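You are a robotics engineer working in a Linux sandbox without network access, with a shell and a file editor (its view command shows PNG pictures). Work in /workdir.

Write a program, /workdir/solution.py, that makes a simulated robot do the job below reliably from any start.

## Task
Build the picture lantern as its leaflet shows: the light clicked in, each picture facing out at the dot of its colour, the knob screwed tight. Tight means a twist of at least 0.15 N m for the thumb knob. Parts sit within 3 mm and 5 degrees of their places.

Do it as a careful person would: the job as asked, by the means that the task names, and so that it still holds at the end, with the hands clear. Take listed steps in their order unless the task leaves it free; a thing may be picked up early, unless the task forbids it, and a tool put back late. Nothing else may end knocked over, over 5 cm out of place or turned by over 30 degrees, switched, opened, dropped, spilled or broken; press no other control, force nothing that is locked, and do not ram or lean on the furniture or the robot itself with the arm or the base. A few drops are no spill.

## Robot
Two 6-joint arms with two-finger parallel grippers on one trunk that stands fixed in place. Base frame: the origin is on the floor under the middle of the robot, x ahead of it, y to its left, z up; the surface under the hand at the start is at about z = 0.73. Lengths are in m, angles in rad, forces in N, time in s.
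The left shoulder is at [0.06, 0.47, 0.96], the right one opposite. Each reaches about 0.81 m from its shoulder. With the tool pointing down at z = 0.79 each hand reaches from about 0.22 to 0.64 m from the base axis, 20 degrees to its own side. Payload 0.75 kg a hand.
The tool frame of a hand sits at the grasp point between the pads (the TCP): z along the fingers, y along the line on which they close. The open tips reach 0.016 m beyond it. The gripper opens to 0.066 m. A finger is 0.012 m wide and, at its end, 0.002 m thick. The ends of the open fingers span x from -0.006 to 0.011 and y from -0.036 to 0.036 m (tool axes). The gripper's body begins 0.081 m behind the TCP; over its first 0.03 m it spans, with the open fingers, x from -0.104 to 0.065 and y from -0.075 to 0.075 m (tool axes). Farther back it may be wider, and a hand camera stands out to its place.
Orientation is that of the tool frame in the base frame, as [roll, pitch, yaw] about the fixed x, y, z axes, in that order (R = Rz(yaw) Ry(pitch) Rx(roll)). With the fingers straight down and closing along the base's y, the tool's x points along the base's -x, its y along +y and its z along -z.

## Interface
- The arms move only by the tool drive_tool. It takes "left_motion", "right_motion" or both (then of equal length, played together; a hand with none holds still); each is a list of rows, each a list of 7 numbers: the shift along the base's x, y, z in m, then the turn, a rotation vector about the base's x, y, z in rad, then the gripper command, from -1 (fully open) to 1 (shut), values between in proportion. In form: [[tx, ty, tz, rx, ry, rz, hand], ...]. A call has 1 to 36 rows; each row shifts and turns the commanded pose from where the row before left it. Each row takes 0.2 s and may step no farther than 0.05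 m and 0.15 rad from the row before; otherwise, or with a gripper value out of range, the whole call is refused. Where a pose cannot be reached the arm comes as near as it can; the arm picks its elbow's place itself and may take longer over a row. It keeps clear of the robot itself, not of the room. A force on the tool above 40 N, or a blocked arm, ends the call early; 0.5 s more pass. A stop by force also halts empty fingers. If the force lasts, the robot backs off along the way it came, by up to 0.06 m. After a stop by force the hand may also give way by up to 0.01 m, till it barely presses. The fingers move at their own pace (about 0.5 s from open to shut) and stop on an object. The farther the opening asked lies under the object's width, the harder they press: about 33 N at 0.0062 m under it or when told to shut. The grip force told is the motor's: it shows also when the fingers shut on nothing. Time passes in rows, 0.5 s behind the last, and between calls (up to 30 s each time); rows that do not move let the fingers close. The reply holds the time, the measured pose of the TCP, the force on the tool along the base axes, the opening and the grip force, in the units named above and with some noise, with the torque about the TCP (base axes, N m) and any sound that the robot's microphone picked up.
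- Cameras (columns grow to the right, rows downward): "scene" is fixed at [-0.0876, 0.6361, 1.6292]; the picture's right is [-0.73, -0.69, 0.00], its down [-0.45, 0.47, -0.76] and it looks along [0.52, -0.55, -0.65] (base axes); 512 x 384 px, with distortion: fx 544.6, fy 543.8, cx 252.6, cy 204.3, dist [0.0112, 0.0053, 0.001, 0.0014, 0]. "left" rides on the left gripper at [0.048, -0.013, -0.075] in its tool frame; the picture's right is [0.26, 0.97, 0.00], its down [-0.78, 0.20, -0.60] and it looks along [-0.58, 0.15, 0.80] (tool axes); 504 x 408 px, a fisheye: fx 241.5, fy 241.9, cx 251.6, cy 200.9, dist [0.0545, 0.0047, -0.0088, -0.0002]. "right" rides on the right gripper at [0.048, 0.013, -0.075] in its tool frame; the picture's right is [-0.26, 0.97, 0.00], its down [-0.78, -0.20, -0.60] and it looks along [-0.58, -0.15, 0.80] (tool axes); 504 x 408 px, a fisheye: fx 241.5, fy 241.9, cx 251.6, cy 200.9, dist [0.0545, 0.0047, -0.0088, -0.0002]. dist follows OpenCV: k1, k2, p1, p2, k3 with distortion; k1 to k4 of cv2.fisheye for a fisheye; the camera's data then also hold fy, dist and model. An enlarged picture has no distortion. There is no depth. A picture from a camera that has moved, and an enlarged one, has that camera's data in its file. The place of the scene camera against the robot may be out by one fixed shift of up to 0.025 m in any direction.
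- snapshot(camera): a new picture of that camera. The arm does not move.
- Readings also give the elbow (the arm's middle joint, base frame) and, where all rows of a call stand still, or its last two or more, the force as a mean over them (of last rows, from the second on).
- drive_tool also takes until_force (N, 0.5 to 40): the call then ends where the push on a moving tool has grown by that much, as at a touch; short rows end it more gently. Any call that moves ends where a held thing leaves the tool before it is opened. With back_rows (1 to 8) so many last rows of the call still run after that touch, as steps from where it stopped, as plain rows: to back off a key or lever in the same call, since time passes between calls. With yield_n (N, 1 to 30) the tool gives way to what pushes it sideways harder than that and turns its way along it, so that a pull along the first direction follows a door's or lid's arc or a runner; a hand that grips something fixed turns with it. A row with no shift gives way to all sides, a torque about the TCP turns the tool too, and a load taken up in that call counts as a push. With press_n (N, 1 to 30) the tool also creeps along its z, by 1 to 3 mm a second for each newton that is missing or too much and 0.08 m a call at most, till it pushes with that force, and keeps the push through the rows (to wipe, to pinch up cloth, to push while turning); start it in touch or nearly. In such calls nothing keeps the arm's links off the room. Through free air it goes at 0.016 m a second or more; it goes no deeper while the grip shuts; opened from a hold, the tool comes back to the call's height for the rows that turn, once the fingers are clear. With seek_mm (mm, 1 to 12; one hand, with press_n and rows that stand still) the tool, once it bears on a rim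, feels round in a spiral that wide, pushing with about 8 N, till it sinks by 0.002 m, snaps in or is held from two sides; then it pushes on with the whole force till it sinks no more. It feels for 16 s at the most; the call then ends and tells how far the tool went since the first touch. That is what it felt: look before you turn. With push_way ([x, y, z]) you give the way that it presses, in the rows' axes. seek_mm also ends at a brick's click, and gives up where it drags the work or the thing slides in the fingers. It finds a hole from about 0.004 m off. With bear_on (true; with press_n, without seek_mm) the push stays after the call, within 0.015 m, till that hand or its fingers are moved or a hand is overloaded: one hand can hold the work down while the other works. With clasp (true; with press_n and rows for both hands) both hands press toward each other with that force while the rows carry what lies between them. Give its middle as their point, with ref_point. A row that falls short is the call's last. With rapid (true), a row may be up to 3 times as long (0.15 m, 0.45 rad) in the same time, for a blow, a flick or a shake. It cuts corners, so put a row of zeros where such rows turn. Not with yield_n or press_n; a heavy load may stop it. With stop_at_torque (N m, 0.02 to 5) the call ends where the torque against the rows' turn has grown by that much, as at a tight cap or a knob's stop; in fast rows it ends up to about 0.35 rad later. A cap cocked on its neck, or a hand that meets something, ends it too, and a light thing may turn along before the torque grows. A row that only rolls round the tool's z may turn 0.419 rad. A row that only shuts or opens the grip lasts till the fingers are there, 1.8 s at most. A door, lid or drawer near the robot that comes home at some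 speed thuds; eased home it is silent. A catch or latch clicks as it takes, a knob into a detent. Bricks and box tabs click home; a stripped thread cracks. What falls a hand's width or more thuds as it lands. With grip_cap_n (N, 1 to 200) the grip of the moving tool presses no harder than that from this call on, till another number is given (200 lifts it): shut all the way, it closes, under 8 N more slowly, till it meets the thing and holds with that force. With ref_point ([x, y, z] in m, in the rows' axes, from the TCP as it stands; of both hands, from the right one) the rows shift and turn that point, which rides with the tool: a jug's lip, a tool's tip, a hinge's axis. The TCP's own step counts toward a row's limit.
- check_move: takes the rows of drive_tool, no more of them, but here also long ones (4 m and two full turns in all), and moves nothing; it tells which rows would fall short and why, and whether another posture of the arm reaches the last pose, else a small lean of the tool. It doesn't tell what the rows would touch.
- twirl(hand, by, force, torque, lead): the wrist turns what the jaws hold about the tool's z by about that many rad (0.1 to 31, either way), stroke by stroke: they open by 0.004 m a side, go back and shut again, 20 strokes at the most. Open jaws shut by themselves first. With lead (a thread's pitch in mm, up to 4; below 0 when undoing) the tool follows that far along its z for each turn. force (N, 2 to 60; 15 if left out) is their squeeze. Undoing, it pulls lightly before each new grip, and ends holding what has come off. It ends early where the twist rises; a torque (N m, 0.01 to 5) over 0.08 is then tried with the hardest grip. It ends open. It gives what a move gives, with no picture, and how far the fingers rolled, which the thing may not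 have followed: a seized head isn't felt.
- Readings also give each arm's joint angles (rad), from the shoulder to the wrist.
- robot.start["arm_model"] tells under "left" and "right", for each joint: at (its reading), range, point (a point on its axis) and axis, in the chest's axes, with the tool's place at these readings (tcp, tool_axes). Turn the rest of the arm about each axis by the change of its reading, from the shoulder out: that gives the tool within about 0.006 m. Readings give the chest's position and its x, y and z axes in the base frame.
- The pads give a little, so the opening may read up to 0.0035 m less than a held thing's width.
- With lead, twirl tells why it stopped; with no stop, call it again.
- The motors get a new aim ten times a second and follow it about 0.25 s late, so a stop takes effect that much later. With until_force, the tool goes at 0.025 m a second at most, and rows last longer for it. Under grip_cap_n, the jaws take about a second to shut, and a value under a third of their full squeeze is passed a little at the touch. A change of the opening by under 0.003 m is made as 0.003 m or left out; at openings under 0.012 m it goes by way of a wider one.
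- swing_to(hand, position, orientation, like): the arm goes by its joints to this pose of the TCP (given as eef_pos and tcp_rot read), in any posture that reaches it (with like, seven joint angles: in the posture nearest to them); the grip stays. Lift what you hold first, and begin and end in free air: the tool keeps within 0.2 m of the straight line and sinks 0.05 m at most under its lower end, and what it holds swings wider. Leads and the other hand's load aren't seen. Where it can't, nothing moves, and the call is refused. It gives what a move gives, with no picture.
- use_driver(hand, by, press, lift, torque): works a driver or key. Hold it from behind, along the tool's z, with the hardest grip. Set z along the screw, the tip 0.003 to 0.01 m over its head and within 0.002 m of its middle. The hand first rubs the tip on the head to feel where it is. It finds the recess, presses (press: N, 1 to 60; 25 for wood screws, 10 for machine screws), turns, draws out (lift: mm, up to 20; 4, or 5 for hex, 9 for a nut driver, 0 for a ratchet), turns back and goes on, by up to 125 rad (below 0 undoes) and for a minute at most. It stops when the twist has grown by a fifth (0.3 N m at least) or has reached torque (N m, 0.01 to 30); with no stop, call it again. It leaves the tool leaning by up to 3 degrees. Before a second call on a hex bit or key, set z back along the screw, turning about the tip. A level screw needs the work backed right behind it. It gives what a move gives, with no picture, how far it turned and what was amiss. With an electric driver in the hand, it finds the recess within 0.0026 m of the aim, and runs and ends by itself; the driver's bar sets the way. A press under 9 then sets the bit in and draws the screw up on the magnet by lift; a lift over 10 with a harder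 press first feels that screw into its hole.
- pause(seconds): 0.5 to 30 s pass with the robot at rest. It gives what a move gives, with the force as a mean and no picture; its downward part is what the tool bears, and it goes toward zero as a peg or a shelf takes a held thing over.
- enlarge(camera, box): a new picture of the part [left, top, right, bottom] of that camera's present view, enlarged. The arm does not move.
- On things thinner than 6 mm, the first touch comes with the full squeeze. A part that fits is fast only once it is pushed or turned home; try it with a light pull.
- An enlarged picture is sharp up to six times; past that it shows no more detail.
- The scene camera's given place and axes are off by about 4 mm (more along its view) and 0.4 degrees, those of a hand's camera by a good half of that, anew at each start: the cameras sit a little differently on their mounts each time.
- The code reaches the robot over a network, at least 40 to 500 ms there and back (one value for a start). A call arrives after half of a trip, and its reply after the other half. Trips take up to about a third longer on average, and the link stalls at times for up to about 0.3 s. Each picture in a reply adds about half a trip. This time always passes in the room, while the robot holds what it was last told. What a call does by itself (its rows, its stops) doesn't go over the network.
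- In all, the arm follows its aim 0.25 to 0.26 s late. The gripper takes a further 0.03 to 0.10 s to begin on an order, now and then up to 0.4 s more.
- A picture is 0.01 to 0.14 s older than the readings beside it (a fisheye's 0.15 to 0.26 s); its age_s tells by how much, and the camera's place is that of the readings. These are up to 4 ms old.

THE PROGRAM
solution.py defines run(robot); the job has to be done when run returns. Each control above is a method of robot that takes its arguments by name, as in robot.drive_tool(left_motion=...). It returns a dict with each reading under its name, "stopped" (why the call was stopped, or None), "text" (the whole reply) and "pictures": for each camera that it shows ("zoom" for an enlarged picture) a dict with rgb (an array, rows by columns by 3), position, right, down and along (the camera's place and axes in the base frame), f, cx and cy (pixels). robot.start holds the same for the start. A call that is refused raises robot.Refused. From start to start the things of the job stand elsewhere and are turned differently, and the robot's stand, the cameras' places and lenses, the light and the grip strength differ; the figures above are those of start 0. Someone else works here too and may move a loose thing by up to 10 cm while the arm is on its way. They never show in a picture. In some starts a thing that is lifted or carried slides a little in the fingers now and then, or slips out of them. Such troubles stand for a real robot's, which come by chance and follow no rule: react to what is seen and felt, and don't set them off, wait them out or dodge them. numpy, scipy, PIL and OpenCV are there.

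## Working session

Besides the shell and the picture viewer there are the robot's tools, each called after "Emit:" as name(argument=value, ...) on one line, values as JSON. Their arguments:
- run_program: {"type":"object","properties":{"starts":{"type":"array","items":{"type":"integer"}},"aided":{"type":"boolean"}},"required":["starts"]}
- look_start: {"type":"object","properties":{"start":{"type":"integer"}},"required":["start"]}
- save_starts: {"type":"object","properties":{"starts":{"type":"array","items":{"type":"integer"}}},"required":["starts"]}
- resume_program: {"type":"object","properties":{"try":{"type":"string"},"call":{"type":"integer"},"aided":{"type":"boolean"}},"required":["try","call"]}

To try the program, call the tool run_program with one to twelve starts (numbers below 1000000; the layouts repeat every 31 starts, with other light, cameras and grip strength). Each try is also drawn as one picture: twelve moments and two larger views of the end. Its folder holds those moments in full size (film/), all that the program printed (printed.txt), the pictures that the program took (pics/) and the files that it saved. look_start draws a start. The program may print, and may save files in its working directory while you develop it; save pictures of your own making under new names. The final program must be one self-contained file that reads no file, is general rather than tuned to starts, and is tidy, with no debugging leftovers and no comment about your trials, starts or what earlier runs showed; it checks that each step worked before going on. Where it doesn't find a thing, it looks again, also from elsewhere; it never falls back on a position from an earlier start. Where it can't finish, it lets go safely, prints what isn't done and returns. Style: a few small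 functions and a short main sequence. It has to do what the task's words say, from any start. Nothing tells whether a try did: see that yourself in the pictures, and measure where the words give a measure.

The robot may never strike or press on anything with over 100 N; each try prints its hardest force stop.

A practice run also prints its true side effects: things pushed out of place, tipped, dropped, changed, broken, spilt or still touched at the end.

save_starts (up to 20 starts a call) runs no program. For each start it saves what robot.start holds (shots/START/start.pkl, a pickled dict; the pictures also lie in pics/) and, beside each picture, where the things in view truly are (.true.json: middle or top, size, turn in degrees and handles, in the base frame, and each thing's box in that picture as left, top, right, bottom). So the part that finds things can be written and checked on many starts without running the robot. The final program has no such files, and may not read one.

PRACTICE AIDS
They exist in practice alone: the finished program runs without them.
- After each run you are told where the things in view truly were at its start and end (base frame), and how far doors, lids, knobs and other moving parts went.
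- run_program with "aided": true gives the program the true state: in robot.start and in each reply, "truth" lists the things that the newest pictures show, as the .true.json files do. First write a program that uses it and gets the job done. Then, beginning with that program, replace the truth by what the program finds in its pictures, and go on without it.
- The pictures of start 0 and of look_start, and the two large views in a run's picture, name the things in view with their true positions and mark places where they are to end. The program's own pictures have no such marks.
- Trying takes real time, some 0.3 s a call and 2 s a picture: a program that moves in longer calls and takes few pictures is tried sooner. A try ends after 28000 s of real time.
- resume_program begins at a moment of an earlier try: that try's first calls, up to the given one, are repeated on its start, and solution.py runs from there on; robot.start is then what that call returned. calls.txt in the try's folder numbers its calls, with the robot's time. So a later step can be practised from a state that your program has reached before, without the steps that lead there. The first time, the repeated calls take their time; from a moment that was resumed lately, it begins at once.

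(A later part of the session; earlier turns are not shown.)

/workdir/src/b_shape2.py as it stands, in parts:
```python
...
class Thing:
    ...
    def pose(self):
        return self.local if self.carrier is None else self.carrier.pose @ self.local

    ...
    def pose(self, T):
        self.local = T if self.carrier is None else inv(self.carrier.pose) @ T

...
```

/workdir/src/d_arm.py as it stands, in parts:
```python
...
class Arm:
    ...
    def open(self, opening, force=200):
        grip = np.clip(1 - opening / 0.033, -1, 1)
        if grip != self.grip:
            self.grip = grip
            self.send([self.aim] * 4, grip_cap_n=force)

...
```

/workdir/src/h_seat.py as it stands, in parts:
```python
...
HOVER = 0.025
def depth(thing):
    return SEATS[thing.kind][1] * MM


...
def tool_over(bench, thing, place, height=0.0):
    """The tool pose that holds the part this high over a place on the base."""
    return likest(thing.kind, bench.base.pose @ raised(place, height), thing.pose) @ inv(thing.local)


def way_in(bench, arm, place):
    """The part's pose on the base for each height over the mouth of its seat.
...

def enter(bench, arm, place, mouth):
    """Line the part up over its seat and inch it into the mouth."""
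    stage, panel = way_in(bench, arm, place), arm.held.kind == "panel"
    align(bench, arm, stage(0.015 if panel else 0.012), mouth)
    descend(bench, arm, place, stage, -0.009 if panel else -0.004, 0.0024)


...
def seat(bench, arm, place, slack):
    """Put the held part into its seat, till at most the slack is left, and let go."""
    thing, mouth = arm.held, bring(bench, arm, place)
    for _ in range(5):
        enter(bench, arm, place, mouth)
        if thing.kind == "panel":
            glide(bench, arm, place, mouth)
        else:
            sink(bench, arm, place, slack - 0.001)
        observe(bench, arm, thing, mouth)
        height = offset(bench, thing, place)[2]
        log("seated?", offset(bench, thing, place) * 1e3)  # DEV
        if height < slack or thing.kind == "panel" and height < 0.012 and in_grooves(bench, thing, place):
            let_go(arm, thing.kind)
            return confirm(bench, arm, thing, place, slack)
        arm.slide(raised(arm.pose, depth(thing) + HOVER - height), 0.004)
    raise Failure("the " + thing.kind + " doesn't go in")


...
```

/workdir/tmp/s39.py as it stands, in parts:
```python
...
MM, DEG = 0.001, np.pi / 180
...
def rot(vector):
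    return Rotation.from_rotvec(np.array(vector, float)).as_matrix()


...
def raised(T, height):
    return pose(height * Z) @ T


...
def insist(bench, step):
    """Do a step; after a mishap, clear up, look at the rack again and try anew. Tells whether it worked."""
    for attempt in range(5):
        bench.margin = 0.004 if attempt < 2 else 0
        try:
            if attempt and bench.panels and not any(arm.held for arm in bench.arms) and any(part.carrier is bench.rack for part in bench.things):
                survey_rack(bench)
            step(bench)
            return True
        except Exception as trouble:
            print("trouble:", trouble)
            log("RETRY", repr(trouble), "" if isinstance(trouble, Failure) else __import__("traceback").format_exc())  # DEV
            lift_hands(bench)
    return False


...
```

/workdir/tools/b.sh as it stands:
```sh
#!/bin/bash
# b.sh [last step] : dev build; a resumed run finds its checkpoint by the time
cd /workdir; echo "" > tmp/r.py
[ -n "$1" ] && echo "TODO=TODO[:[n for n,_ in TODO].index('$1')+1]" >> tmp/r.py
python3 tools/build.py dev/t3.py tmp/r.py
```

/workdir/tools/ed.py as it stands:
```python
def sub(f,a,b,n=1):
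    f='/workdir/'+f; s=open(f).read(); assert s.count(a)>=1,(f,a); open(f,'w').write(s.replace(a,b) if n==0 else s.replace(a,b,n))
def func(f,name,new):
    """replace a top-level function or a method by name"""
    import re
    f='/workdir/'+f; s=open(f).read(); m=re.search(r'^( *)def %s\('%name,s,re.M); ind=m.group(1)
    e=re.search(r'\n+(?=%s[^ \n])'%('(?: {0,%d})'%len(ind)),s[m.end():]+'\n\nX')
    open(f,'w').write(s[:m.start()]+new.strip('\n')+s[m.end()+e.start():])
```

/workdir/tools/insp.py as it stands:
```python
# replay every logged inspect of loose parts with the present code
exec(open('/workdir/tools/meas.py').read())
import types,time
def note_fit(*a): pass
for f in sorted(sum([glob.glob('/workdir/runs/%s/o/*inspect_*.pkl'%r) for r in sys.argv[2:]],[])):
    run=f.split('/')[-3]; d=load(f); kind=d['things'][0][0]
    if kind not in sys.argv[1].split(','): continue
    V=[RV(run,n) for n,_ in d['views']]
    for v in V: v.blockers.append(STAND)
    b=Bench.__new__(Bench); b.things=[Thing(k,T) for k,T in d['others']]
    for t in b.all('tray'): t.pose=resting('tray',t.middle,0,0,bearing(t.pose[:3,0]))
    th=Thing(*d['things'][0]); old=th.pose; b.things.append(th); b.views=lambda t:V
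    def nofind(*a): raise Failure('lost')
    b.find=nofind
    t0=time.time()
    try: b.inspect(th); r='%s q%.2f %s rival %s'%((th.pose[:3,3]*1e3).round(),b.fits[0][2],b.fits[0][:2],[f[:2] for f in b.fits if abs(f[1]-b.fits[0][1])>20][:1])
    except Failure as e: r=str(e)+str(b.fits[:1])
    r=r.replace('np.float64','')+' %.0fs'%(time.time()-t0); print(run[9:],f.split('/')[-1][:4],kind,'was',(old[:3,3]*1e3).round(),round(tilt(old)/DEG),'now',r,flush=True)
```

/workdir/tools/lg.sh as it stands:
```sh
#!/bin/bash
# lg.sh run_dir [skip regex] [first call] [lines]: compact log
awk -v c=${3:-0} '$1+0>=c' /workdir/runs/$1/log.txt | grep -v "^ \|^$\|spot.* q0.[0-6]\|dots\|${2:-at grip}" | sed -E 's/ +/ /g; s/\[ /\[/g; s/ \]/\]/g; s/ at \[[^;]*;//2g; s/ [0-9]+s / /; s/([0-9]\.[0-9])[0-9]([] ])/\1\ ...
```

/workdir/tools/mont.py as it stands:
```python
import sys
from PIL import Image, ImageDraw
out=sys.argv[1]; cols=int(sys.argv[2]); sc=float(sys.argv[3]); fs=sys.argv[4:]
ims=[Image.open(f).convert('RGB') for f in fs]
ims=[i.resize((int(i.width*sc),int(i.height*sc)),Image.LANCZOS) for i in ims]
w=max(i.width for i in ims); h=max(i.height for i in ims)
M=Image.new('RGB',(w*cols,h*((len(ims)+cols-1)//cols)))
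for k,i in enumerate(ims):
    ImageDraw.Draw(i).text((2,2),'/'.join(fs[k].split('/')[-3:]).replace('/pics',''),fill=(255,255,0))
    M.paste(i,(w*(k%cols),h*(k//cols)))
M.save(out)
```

```bash
cd /workdir; (timeout 570 python3 tools/insp.py light,roof,plate,tray,post 039_start4 039_start10 039_start13 039_start19 039_start2 039_start7 037_start17 039_start5 > tmp/a.txt 2>&1 &  timeout 570 python3 tools/insp.py base,kit 039_start13 039_start2 039_start10 > tmp/b.txt 2>&1; wait); python3 - <<'E'
import re,collections
Q=collections.defaultdict(list)
for l in open('/workdir/tmp/a.txt').readlines()+open('/workdir/tmp/b.txt').readlines():
    m=re.match(r'(\d+) (\d+) (\w+) was \[(.*?)\] (\d+) now \[(.*?)\] q(\S+) \(\((\S+)\), (\d+)\)',l)
    if not m: print(l[:140].strip()); continue
    a=[float(x) for x in m[4].split()]; b=[float(x) for x in m[6].split()]
    d=max(abs(x-y) for x,y in zip(a,b)); Q[m[3]].append(float(m[7]))
    if d>3 or abs(int(m[5])-int(m[9]))>4: print(l[:140].strip())
print({k:(len(v),min(v)) for k,v in Q.items()})
E
bash tools/lg.sh 039_start2 "at grip\|spot\|rack parts" 0 1000 | grep -B4 -A6 RETRY | cut -c1-140;  bash tools/lg.sh 039_start7 "at grip\|spot\|rack parts" 0 1000 | grep -B3 -A7 RETRY | cut -c1-140
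```

```text
10 0094 tray was [ 610. -198.  725.] 1 now [ 610. -197.  732.] q0.96 ((8.05), 1) rival [] 1s
13 0099 tray was [ 550. -249.  724.] 1 now [ 550. -248.  736.] q0.96 ((7.09), 2) rival [] 1s
19 0100 tray was [ 558. -152.  726.] 1 now [ 557. -153.  731.] q0.91 ((7.97), 0) rival [] 1s
2 0092 tray was [ 553. -247.  723.] 2 now [ 553. -245.  735.] q0.93 ((7.14), 2) rival [] 1s
2 0886 roof was [ 706. -347.  754.] 13 now [ 740. -329.  740.] q0.93 ((9.65), 6) rival [] 2s
4 0113 tray was [ 555. -246.  727.] 1 now [ 554. -245.  737.] q0.97 ((7.26), 2) rival [] 1s
5 0100 tray was [ 559. -241.  729.] 0 now [ 560. -241.  733.] q0.96 ((8.36), 1) rival [] 1s
10 0650 kit was [584. 335. 730.] 0 now lost[((1.82), 1, (0.12))] 8s
13 0760 kit was [540. 307. 728.] 1 now lost[((2.27), 0, (0.14))] 8s
2 0745 kit was [540. 307. 728.] 0 now lost[((2.25), 0, (0.14))] 7s
{'light': (10, 0.92), 'plate': (8, 0.91), 'roof': (10, 0.92), 'tray': (7, 0.91), 'kit': (8, 0.88), 'base': (15, 0.95)}
866 CHECKPOINT plate 866
873 inspect [870, 873] roof q0.9 at [668.9 -329.5 746.3] tilt 10.9 yaw 37.0;
873 plan roof right 22.204 tilt 10.889
877 refit [877] roof q0.0 at [668.1 -325.8 747.] tilt 11.0 yaw 36.0; [-0.8 3.7 0.6 5.6 1.7 -17.4]
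877 RETRY Failure("the roof isn't where it was") 
886 inspect [883, 886] roof q0.1 at [706. -346.9 754.2] tilt 13.5 yaw 31.5;
895 inspect [892, 895] roof q0.9 at [740.7 -328.3 739.1] tilt 5.9 yaw 31.5;
895 plan roof right 35.141 tilt 5.896
899 refit [899] roof q0.9 at [740.6 -329.2 739.8] tilt 6.3 yaw 31.6; [-0.0 -0.9 0.7 1.5 6.4 2.0]
901 refit [901] roof q0.9 at [740.5 -329.4 739.7] tilt 6.4 yaw 31.5; [-0.0 -0.2 -0.0 -2.6 2.0 -2.0]
908 shut 31.1 33.1 [1.8 1.0 1.7 5.5 -7.2 1.6]
1084 refit [1084] roof q0.9 at [306.1 32.9 855.6] tilt 0.2 yaw 81.9; [-0.3 -0.5 -0.0 -3.7 0.8 -15.0]
1085 gauge [1085] roof q0.9 at [306.1 32.9 855.6] tilt 0.2 yaw 81.9; knob q0.7 base q0.9 gap 4.3 twist -24.606 
1092 STOPPED stopped in row 2 (right hand): the held thing left the tool; the commanded pose is now the measured one
1092 RETRY Failure('stopped in row 2 (right hand): the held thing left the tool; the commanded pose is now the measured one') 
1097 refit [1097] base q0.9 at [303.6 32.5 729.] tilt 0.7 yaw 83.2; [-1.7 -1.6 -2.8 -6.3 -0.1 -1.6]
1100 obs roof q0.9 at [305.8 33.7 855.7] tilt 0.2 yaw 83.0; base q0.9 post q0.9 post q0.8 post q0.0 post q0.9 panel q0.0 panel q0.0 panel q0
1103 refit [1103] roof q0.9 at [305.7 33.8 855.6] tilt 0.2 yaw 83.0; [-0.1 0.1 -0.1 2.1 0.8 0.1]
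1104 gauge [1104] roof q0.9 at [305.7 33.8 855.6] tilt 0.2 yaw 83.0; knob q0.7 base q0.9 gap 4.1 twist -5.845 
1112 clasp [-0.3 0.1 9.6] 27.4
1114 stroke 2.594 0.069 [-0.5 0.0 8.6]
1119 refit [1119] roof q0.9 at [306.6 33.1 855.5] tilt 0.2 yaw 82.4; [0.9 -0.7 -0.1 -0.2 -1.0 -9.4]
```

```bash
cd /workdir; for r in runs/039_*; do echo -n "${r:9} "; awk '/seated\?/{n++} /CHECKPOINT/{if(n>1) printf "%s:%d ", $4, n; n=0}' $r/log.txt; awk '{if($17>m){m=$17;c=$2}} END{printf " maxFz %.0f@%s", m,c}' $r/moves.txt; echo; done; c=$(grep -m1 "RETRY" runs/039_start4/log.txt | cut -d' ' -f1); bash tools/lg.sh 039_start4 "at grip\|spot\|rack parts\|obs" $((c-45)) 75 | cut -c1-120
```

```text
start1  maxFz 24@151
start10  maxFz 21@181
start11  maxFz 2@269
start13  maxFz 18@1250
start14  maxFz 29@942
start19 globe:2 roof:2  maxFz 18@1218
start2 panel0:4  maxFz 18@1134
start4 panel2:6  maxFz 20@219
start5  maxFz 17@1113
start6 panel0:5 panel3:2  maxFz 17@170
start7  maxFz 22@323
start9  maxFz 12@126
650 enter 11.764 [0.5 -1.2 -5.6 4.2]
651 enter 10.1 [0.6 -1.3 -5.6 2.1]
652 enter 7.935 [-0.0 0.5 1.2 4.0]
653 enter 6.249 [-0.0 0.4 1.2 4.0]
654 enter 4.249 [-0.3 0.3 1.3 3.9]
655 enter 3.469 [0.5 0.5 3.3 -0.1]
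656 enter 3.1 [2.1 0.8 5.4 -6.1]
657 enter 3.104 [1.7 0.7 5.2 -5.7]
658 enter 3.312 [-0.3 0.1 5.2 -5.6]
660 grooves [-0.5 1.5 96.6 0.6 1.8 88.8]
662 seated? [-0.1 1.6 92.6 95.4 -7.1 17.9]
666 align [-0.1 -2.0 0.9 -7.7 -0.5 -11.7] change [-0.1 -0.1 0.3 2.0 0.0 -9.4]
666 enter 15.787 [-0.1 -2.1 -7.7 -0.5]
667 enter 15.284 [0.0 -2.3 -7.8 -0.5]
668 enter 9.473 [0.4 -0.2 -0.0 -6.1]
669 enter 9.385 [0.6 -0.1 0.8 -5.7]
670 enter 5.871 [-0.2 -0.5 0.6 -3.8]
671 enter 4.183 [0.1 -0.3 0.6 -5.8]
672 enter 2.884 [0.5 -0.4 -0.3 -7.8]
673 enter 2.923 [1.7 -0. 1.7 -13.8]
674 enter 2.647 [0.5 0.8 5.4 -8.4]
675 enter 2.886 [1.2 1.4 6.5 -13.3]
677 grooves [1.6 1.4 97.6 0.3 1.9 88.6]
679 seated? [0.8 1.7 93.0 110.5 -9.3 -23.4]
683 align [-0.0 2.3 -4.5 -8.1 6.6 18.3] change [0.3 0.9 -0.1 -9.9 -1.1 20.6]
683 enter 10.679 [-0.0 2.8 -8.1 6.6]
684 enter 8.493 [0.3 1. -17.0 8.3]
685 enter 6.461 [2.0 0.1 -21.5 0.4]
686 enter 2.453 [1.2 0.2 -21.6 1.3]
687 enter 1.929 [0.6 2.1 -23.5 3.3]
688 enter 1.838 [0.7 2.6 -23.5 3.3]
689 enter 1.696 [0.5 2.5 -30.4 0.3]
690 enter 1.516 [1.9 3.7 -28.1 -6.8]
692 grooves [1.4 1.5 93.9 1.1 1.7 88.7]
694 seated? [1.2 1.5 91.2 62.2 -9.7 -3.1]
695 RETRY Failure("the panel doesn't go in") 
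700 refit [700] base q0.8 at [291.1 27.6 727.7] tilt 0.6 yaw 4.3; [0.4 -2.9 -3.3 -9.8 7.5 1.2]
702 refit [702] panel q0.9 at [295.6 -16.9 872.] tilt 0.5 yaw -86.0; [0.0 -2.6 0. 3.5 3.3 0.9]
707 align [1.8 -1.8 0.5 2.5 -4.4 0.4] change [0.1 -0.1 0.2 -0.3 0.4 1.1]
707 enter 15.382 [1.8 -1.8 2.5 -4.4]
708 enter 15.679 [1.6 -2. 2.5 -4.4]
709 enter 13.133 [0.3 -0.4 9.4 0.4]
710 enter 11.555 [0.3 -0.4 10.5 -0.6]
711 enter 10.059 [-0.0 -0.6 10.4 -0.7]
712 enter 8.332 [-0.4 1.1 16.0 -0.1]
713 enter 6.252 [-0.3 1.2 17.9 -1.9]
714 enter 2.177 [-0.3 0.2 11.0 -4.3]
715 enter 2.127 [0.4 0.7 13.1 -7.3]
716 enter -0.076 [0.1 2.6 13.1 -5.4]
717 enter -0.289 [-0.4 0.5 4.1 -4.4]
718 enter -0.254 [0.5 0.7 6.1 -7.4]
719 enter -2.041 [0.6 0.7 6.1 -9.4]
720 enter -5.564 [-0.1 0.0 4.0 -7.6]
721 enter -6.041 [0.2 -0.1 6.0 -9.6]
722 enter -7.923 [0.7 -0.7 6.0 -13.7]
725 grooves [0.0 0.0 83.3 0.6 0.3 76.0]
726 enter -26.367 [-3.0 0.3 -4.7 18.7]
727 enter -30.495 [-2.1 0.3 -6.7 20.7]
728 enter -33.822 [1.6 0.8 -8.3 3.8]
731 grooves [-0.2 -0.1 48.9 -0.3 -0.1 49.2]
732 enter -43.185 [1.3 0.7 3.6 0.6]
733 enter -46.7 [1.3 0.4 4.5 -4.4]
734 enter -48.426 [1.3 0.5 5.4 -6.4]
735 enter -52.022 [0.2 0.3 7.5 -8.4]
736 enter -52.304 [0.6 0.4 6.5 -10.4]
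737 enter -55.679 [0.8 0.8 8.5 -13.4]
738 enter -58.048 [1. 1. 8.5 -15.4]
739 enter -62.623 [0.7 0.8 10.4 -19.6]
740 enter -67.558 [-0.1 0.5 8.3 -13.4]
741 enter -72.854 [-0.2 0.2 8.2 -13.4]
742 enter -77.962 [-0.1 0.3 8.1 -13.5]
743 enter -82.045 [0.3 0.0 3.2 -17.6]
746 seated? [-0.2 0.5 3.3 11.0 -3.3 -2.8]
746 grooves [-0.0 0.5 3.7 -0.3 0.5 2.9]
751 released [-0.3 -0.3 -0.1 -1.8 3.5 -0.0]
```

```bash
cd /workdir; for r in 039_start6 039_start2 039_start4; do echo $r; awk '/CHECKPOINT/{if(n>1) printf "%s", s; n=0; s=""} / enter /{l=$0} /grooves/{if(l!="") s=s l " || " $0 "\n"; l=""} /seated\?/{n++}' runs/$r/log.txt | sed -E 's/ +/ /g; s/\[ /[/g; s/ [0-9]+s / /g; s/([0-9]\.[0-9])[0-9]+/\1/g' | cut -c1-130; done; ls runs/039_start4/o | awk -F_ '$1>=655 && $1<=694' | grep png
```

```text
039_start6
458 enter -3.4 [-2.0 -0.3 14.1 4.9] || 460 grooves [-2.0 0.8 83.1 -1.9 1.2 91.1]
476 enter -5.7 [-1.0 0.2 7.0 7.5] || 478 grooves [-1.7 1.4 79.9 -0.7 2.0 90.3]
503 enter -6.4 [-0.6 2.0 23.1 21.6] || 505 grooves [-1.3 1.9 79.0 -0.8 2.5 88.9]
525 enter -5.0 [-0.1 -0.7 7.6 0.6] || 528 grooves [2.0 -13.7 68.6 0.8 -8.6 96.7]
544 enter -8.3 [0.2 0.4 13.2 0.1] || 547 grooves [-0.6 0.6 75.6 0. 0.9 81.9]
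552 enter -31.2 [-1.0 0.4 0.9 0.0] || 555 grooves [-0.0 -0.1 53.0 -0.0 -0.1 53.3]
564 enter -79.7 [-0.2 -0.4 -3.0 -1.6] || 567 grooves [-0.1 -0.2 4.4 0.2 -0.2 4.8]
778 enter -7.9 [1.3 -0.3 -1.9 0.0] || 781 grooves [2.9 6.7 90.8 0.4 9.6 69.4]
802 enter -8.7 [0.4 -1.1 -23.6 -16.3] || 805 grooves [-0.3 -0.1 83.6 0.1 0.0 77.3]
808 enter -32.3 [2.7 0.1 5.8 1.2] || 811 grooves [0.5 -0.2 53.1 0.5 -0.2 53.1]
820 enter -80.0 [0.7 -0.7 -2.5 0.3] || 823 grooves [-1.2 -0.2 4.6 -1.5 -0.2 4.3]
039_start2
456 enter -8.6 [1.0 0.2 -5.9 -12.1] || 459 grooves [-0.2 2.1 73.8 -0.1 2.5 82.0]
465 enter -34.2 [-0.5 -0.4 7.4 -3.2 ] || 468 grooves [-0.3 -3.3 49.5 -1.0 -3.2 53.5]
478 enter -83.2 [-0.1 -1.0 -1.7 3.5] || 481 grooves [-1.6 12.8 13.9 0.1 14.3 -1.1]
498 enter -2.3 [1.0 -3.9 10.5 -5.5] || 500 grooves [0.3 -1.9 83.5 -0.1 -1.6 91.1]
515 enter -6.3 [-0.6 0.4 8.1 2.4] || 518 grooves [-0.6 0.4 77.1 -0.6 0.7 84.6]
524 enter -33.0 [-0.9 0.1 0.3 -0.1] || 527 grooves [-0.9 4.4 56.0 -0.2 4.6 50.5 ]
549 enter -8.6 [1.2 0.2 -6.0 -16.9] || 552 grooves [-0.0 2.0 72.3 0.1 2.4 80.4]
555 enter -33.3 [1.8 -0.8 10.8 1.8] || 558 grooves [0.4 -0.3 51.5 0.0 -0.3 50.1]
569 enter -80.1 [0.1 0.0 -12.3 -9.7] || 572 grooves [0.2 0.1 6.0 -0.0 0.1 6.5]
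039_start4
624 enter 2.8 [1.6 0.3 2.2 -18.1] || 626 grooves [1.6 1.2 96.9 1.1 1.6 89.1]
639 enter 3.2 [2.7 1. 6.1 7.8] || 641 grooves [2.7 1.9 96.7 1.5 2.3 88.8]
658 enter 3.3 [-0.3 0.1 5.2 -5.6] || 660 grooves [-0.5 1.5 96.6 0.6 1.8 88.8]
675 enter 2.8 [1.2 1.4 6.5 -13.3 ] || 677 grooves [1.6 1.4 97.6 0.3 1.9 88.6]
690 enter 1.5 [1.9 3.7 -28.1 -6.8] || 692 grooves [1.4 1.5 93.9 1.1 1.7 88.7]
722 enter -7.9 [0.7 -0.7 6.0 -13.7 ] || 725 grooves [0.0 0.0 83.3 0.6 0.3 76.0]
728 enter -33.8 [1.6 0.8 -8.3 3.8 ] || 731 grooves [-0.2 -0.1 48.9 -0.3 -0.1 49.2 ]
743 enter -82.0 [0.3 0.0 3.2 -17.6] || 746 grooves [-0.0 0.5 3.7 -0.3 0.5 2.9 ]
0660_observe_panel_140.png
0662_observe_panel_141.png
0666_observe_panel_142.png
0677_observe_panel_143.png
0679_observe_panel_144.png
0683_observe_panel_145.png
0692_observe_panel_146.png
0694_observe_panel_147.png
```

```bash
cd /workdir; python3 tools/mont.py tmp/m.png 1 1.1 runs/039_start4/o/0677_obs*png runs/039_start6/o/0478_obs*png
```

```text
(no output)
```

View /workdir/tmp/m.png

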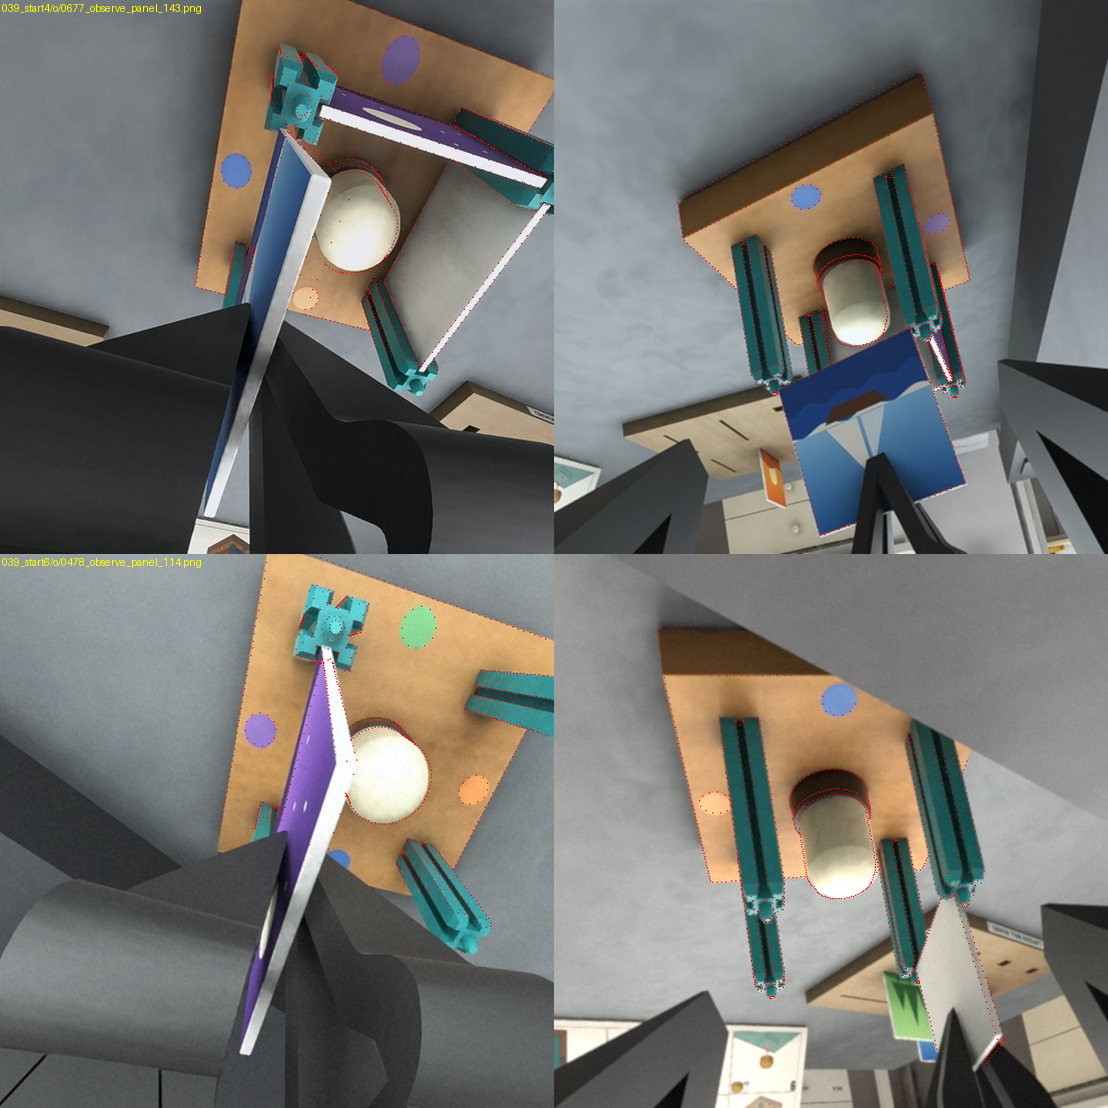

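```bash
cd /workdir; python3 - <<'E'
import sys; sys.path.insert(0,'tools')
from ed import *
func('src/h_seat.py','way_in','''def way_in(bench, arm, place, attempt):
    """The part's pose on the base for each height over the mouth of its seat.

    A panel goes in tilted: one corner finds its groove and leans on it, which lines up the other.
    From one attempt to the next the corners take turns, and the aim shifts a little."""
    def stage(end, height):
        shift = np.interp(height / MM, (-7, -5, 1.5, 2.5), (1, 2, 2, -1.5)) * Y + (0, 0, 1, 1, -1)[attempt] * X
        return raised(place, depth(arm.held) + height) @ pose(end * shift * MM, rot(-end * 5.5 * DEG * X))

    ease = {end: arm.ease(tool_over(bench, arm.held, stage(end, HOVER))) for end in ((1, -1) if arm.held.kind == "panel" else (0,))}
    ends = sorted(ease, key=ease.get, reverse=True)
    return functools.partial(stage, ends[-1] if attempt % 2 and ease[ends[-1]] > 0.03 else ends[0])
''')
sub('src/h_seat.py','def enter(bench, arm, place, mouth):','def enter(bench, arm, place, mouth, attempt=0):')
sub('src/h_seat.py','way_in(bench, arm, place), arm','way_in(bench, arm, place, attempt), arm')
sub('src/h_seat.py','''    for _ in range(5):
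        enter(bench, arm, place, mouth)''','''    for attempt in range(5):
        enter(bench, arm, place, mouth, attempt)''')
E
bash tools/b.sh; sed -n 1,70p tools/mock.py | cut -c1-220
```

```text
"""mock.py start... : runs solution.py on a kinematic stand-in (no physics, no vision) to catch errors and unreachable plans"""
import sys,pickle,json,glob,os,time,numpy as np
NAMES={'lantern base':'base','light globe':'globe','ceiling plate':'plate','lantern roof':'roof','light module':'light','thumb knob':'knob'}
def go(start):
    S={'__name__':'sol'}; exec(compile(open('/workdir/solution.py').read(),'solution.py','exec'),S); globals().update({k:v for k,v in S.items() if not k.startswith('__')})
    os.makedirs(f'/workdir/tmp/mock{start}',exist_ok=True); os.chdir(f'/workdir/tmp/mock{start}')
    st=pickle.load(open(f'/workdir/shots/{start}/start.pkl','rb')); tr={}
    for f in glob.glob(f'/workdir/shots/{start}/pics/*.true.json'):
        for t in json.load(open(f))['things']: tr[t['name']]=t
    truth={}
    for n,k in NAMES.items():
        t=tr[n]; a=t['tilt']*DEG; T=resting(k,np.array(t['centre']),a,start*1.3,(t['yaw']*DEG if a<1 else 0),t['foot_top_z'][0]); truth[k]=T
    c=np.array(tr['orange picture panel']['centre']); y=(tr['orange picture panel']['yaw']+90)*DEG
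    truth['kit']=pose([c[0]+0.06*np.sin(y),c[1]-0.06*np.cos(y),TABLE],rot(y*Z)); truth['rack']=truth['kit']; truth['tray']=pose([truth['kit'][0,3],truth['kit'][1,3]-0.53,TABLE])
    class R:
        Refused=ValueError; start=st; calls=0; pics=0; t=0
        def __init__(s): s.a={n:Arm(s,n) for n in('left','right')}; s.T={n:a.read for n,a in s.a.items()}; s.w={n:.066 for n in s.a}; s.expect=0
        def reply(s):
            d={'stopped':None,'text':'','t':s.t}; s.calls+=1
            for n,a in s.a.items():
                q=a.inverse(s.T[n]); assert a.ease(s.T[n])>-0.12,('limit',n,q)
                d.update({n+'_eef_pos':s.T[n][:3,3],n+'_tcp_rot':Rotation.from_matrix(s.T[n][:3,:3]).as_euler('xyz'),n+'_width':s.w[n],n+'_finger_force':30,n+'_ft_force':[0]*3,n+'_moment':[0,0,0.5*(s.w[n]==s.expect)],
                  n+'_joint angles':np.insert(q*([-1,1,1,-1,1,-1] if n=='left' else 1),2,0)})
            return d
        def drive_tool(s,**k):
            for n in s.a:
                for r in k.get(n+'_motion',[]):
                    assert np.isfinite(r).all(); s.T[n]=nudged(s.T[n],np.array(r[:6])); s.w[n]=0.033*(1-r[6]) if r[6]<1 else s.expect; s.t+=.2
            s.t+=.7; return s.reply()
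        def twirl(s,**k): d=s.reply(); d['text']='tight'; return d
        def pause(s,**k): return s.reply()
        def snapshot(s,camera,**k):
            s.pics+=1; p=dict(st['pictures'][camera]); C=s.T[camera]@s.a[camera].mount; p.update(position=C[:3,3],right=C[:3,0],down=C[:3,1],along=C[:3,2]); return {'pictures':{camera:p,'zoom':p}}
        enlarge=snapshot
    rb=R()
    def fit_(views,things,*a,**k):
        for t in things: t.quality=1
    def locate_(views,thing,guesses,*a,**k):
        t=Thing(thing.kind,guesses[0],shape=thing.shape); t.quality=1; return [t]
    def spot_(self,arm,view,kind):
        t=Thing(kind,truth[kind]); t.quality=1; return t if view.shows(t.corners).mean()>.6 and norm(t.middle-view.pose[:3,3])<.5 else None
    jo=S['jaw_opening']
    def jo_(kind): rb.expect=KINDS[kind].width*MM; return jo(kind)
    S.update(paint_share=lambda *a:1,fit=fit_,locate=locate_,quality=lambda *a,**k:1,exposure=lambda *a:1,jaw_opening=jo_,DEAD_BAND=0*DEAD_BAND,STIFFNESS=STIFFNESS*30,calibrate=lambda *a:True,note_picture=lambda arm,v:se
    S['Bench'].spot=spot_
    t0=time.time(); print('start',start,end=': '); S['run'](rb); print('   calls',rb.calls,'pics',rb.pics,'t',round(rb.t),'cpu',round(time.time()-t0))
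for a in sys.argv[1:]: go(int(a))
```

```bash
cd /workdir; sed -i "s/    S\['Bench'\].spot=spot_/    S['Bench'].spot=spot_; S['Bench'].likeliest=lambda self,thing,views,others: locate_(views,thing,[thing.pose])[0]/" tools/mock.py; (timeout 570 python3 tools/mock.py 0 1 2 3 4 5 6 7 8 9 > tmp/a.txt 2>&1 & timeout 570 python3 tools/mock.py 10 11 12 13 14 15 16 17 18 19 > tmp/b.txt 2>&1; wait); cat tmp/a.txt tmp/b.txt | grep -v "calls" | uniq -c | cut -c1-150; grep -c "MAKE WAY" tmp/mock*/log.txt | grep -v ":0"
```

```text
      1 start 0: done
      1 start 1: done
      1 start 2: done
      1 start 3: done
      1 start 4: done
      1 start 5: done
      1 start 6: done
      1 start 7: trouble: the knob isn't on the stud
      1 done
      1 start 8: done
      1 start 9: done
      1 start 10: done
      1 start 11: done
      1 start 12: done
      1 start 13: trouble: can't reach the globe
      1 trouble: can't reach the globe
      1 done
      1 start 14: trouble: the knob doesn't get tight
      4 trouble: the knob doesn't get tight
      1 FAILED in knob Failure('gave up')
      1 start 15: done
      1 start 16: done
      1 start 17: done
      1 start 18: done
      1 start 19: done
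```

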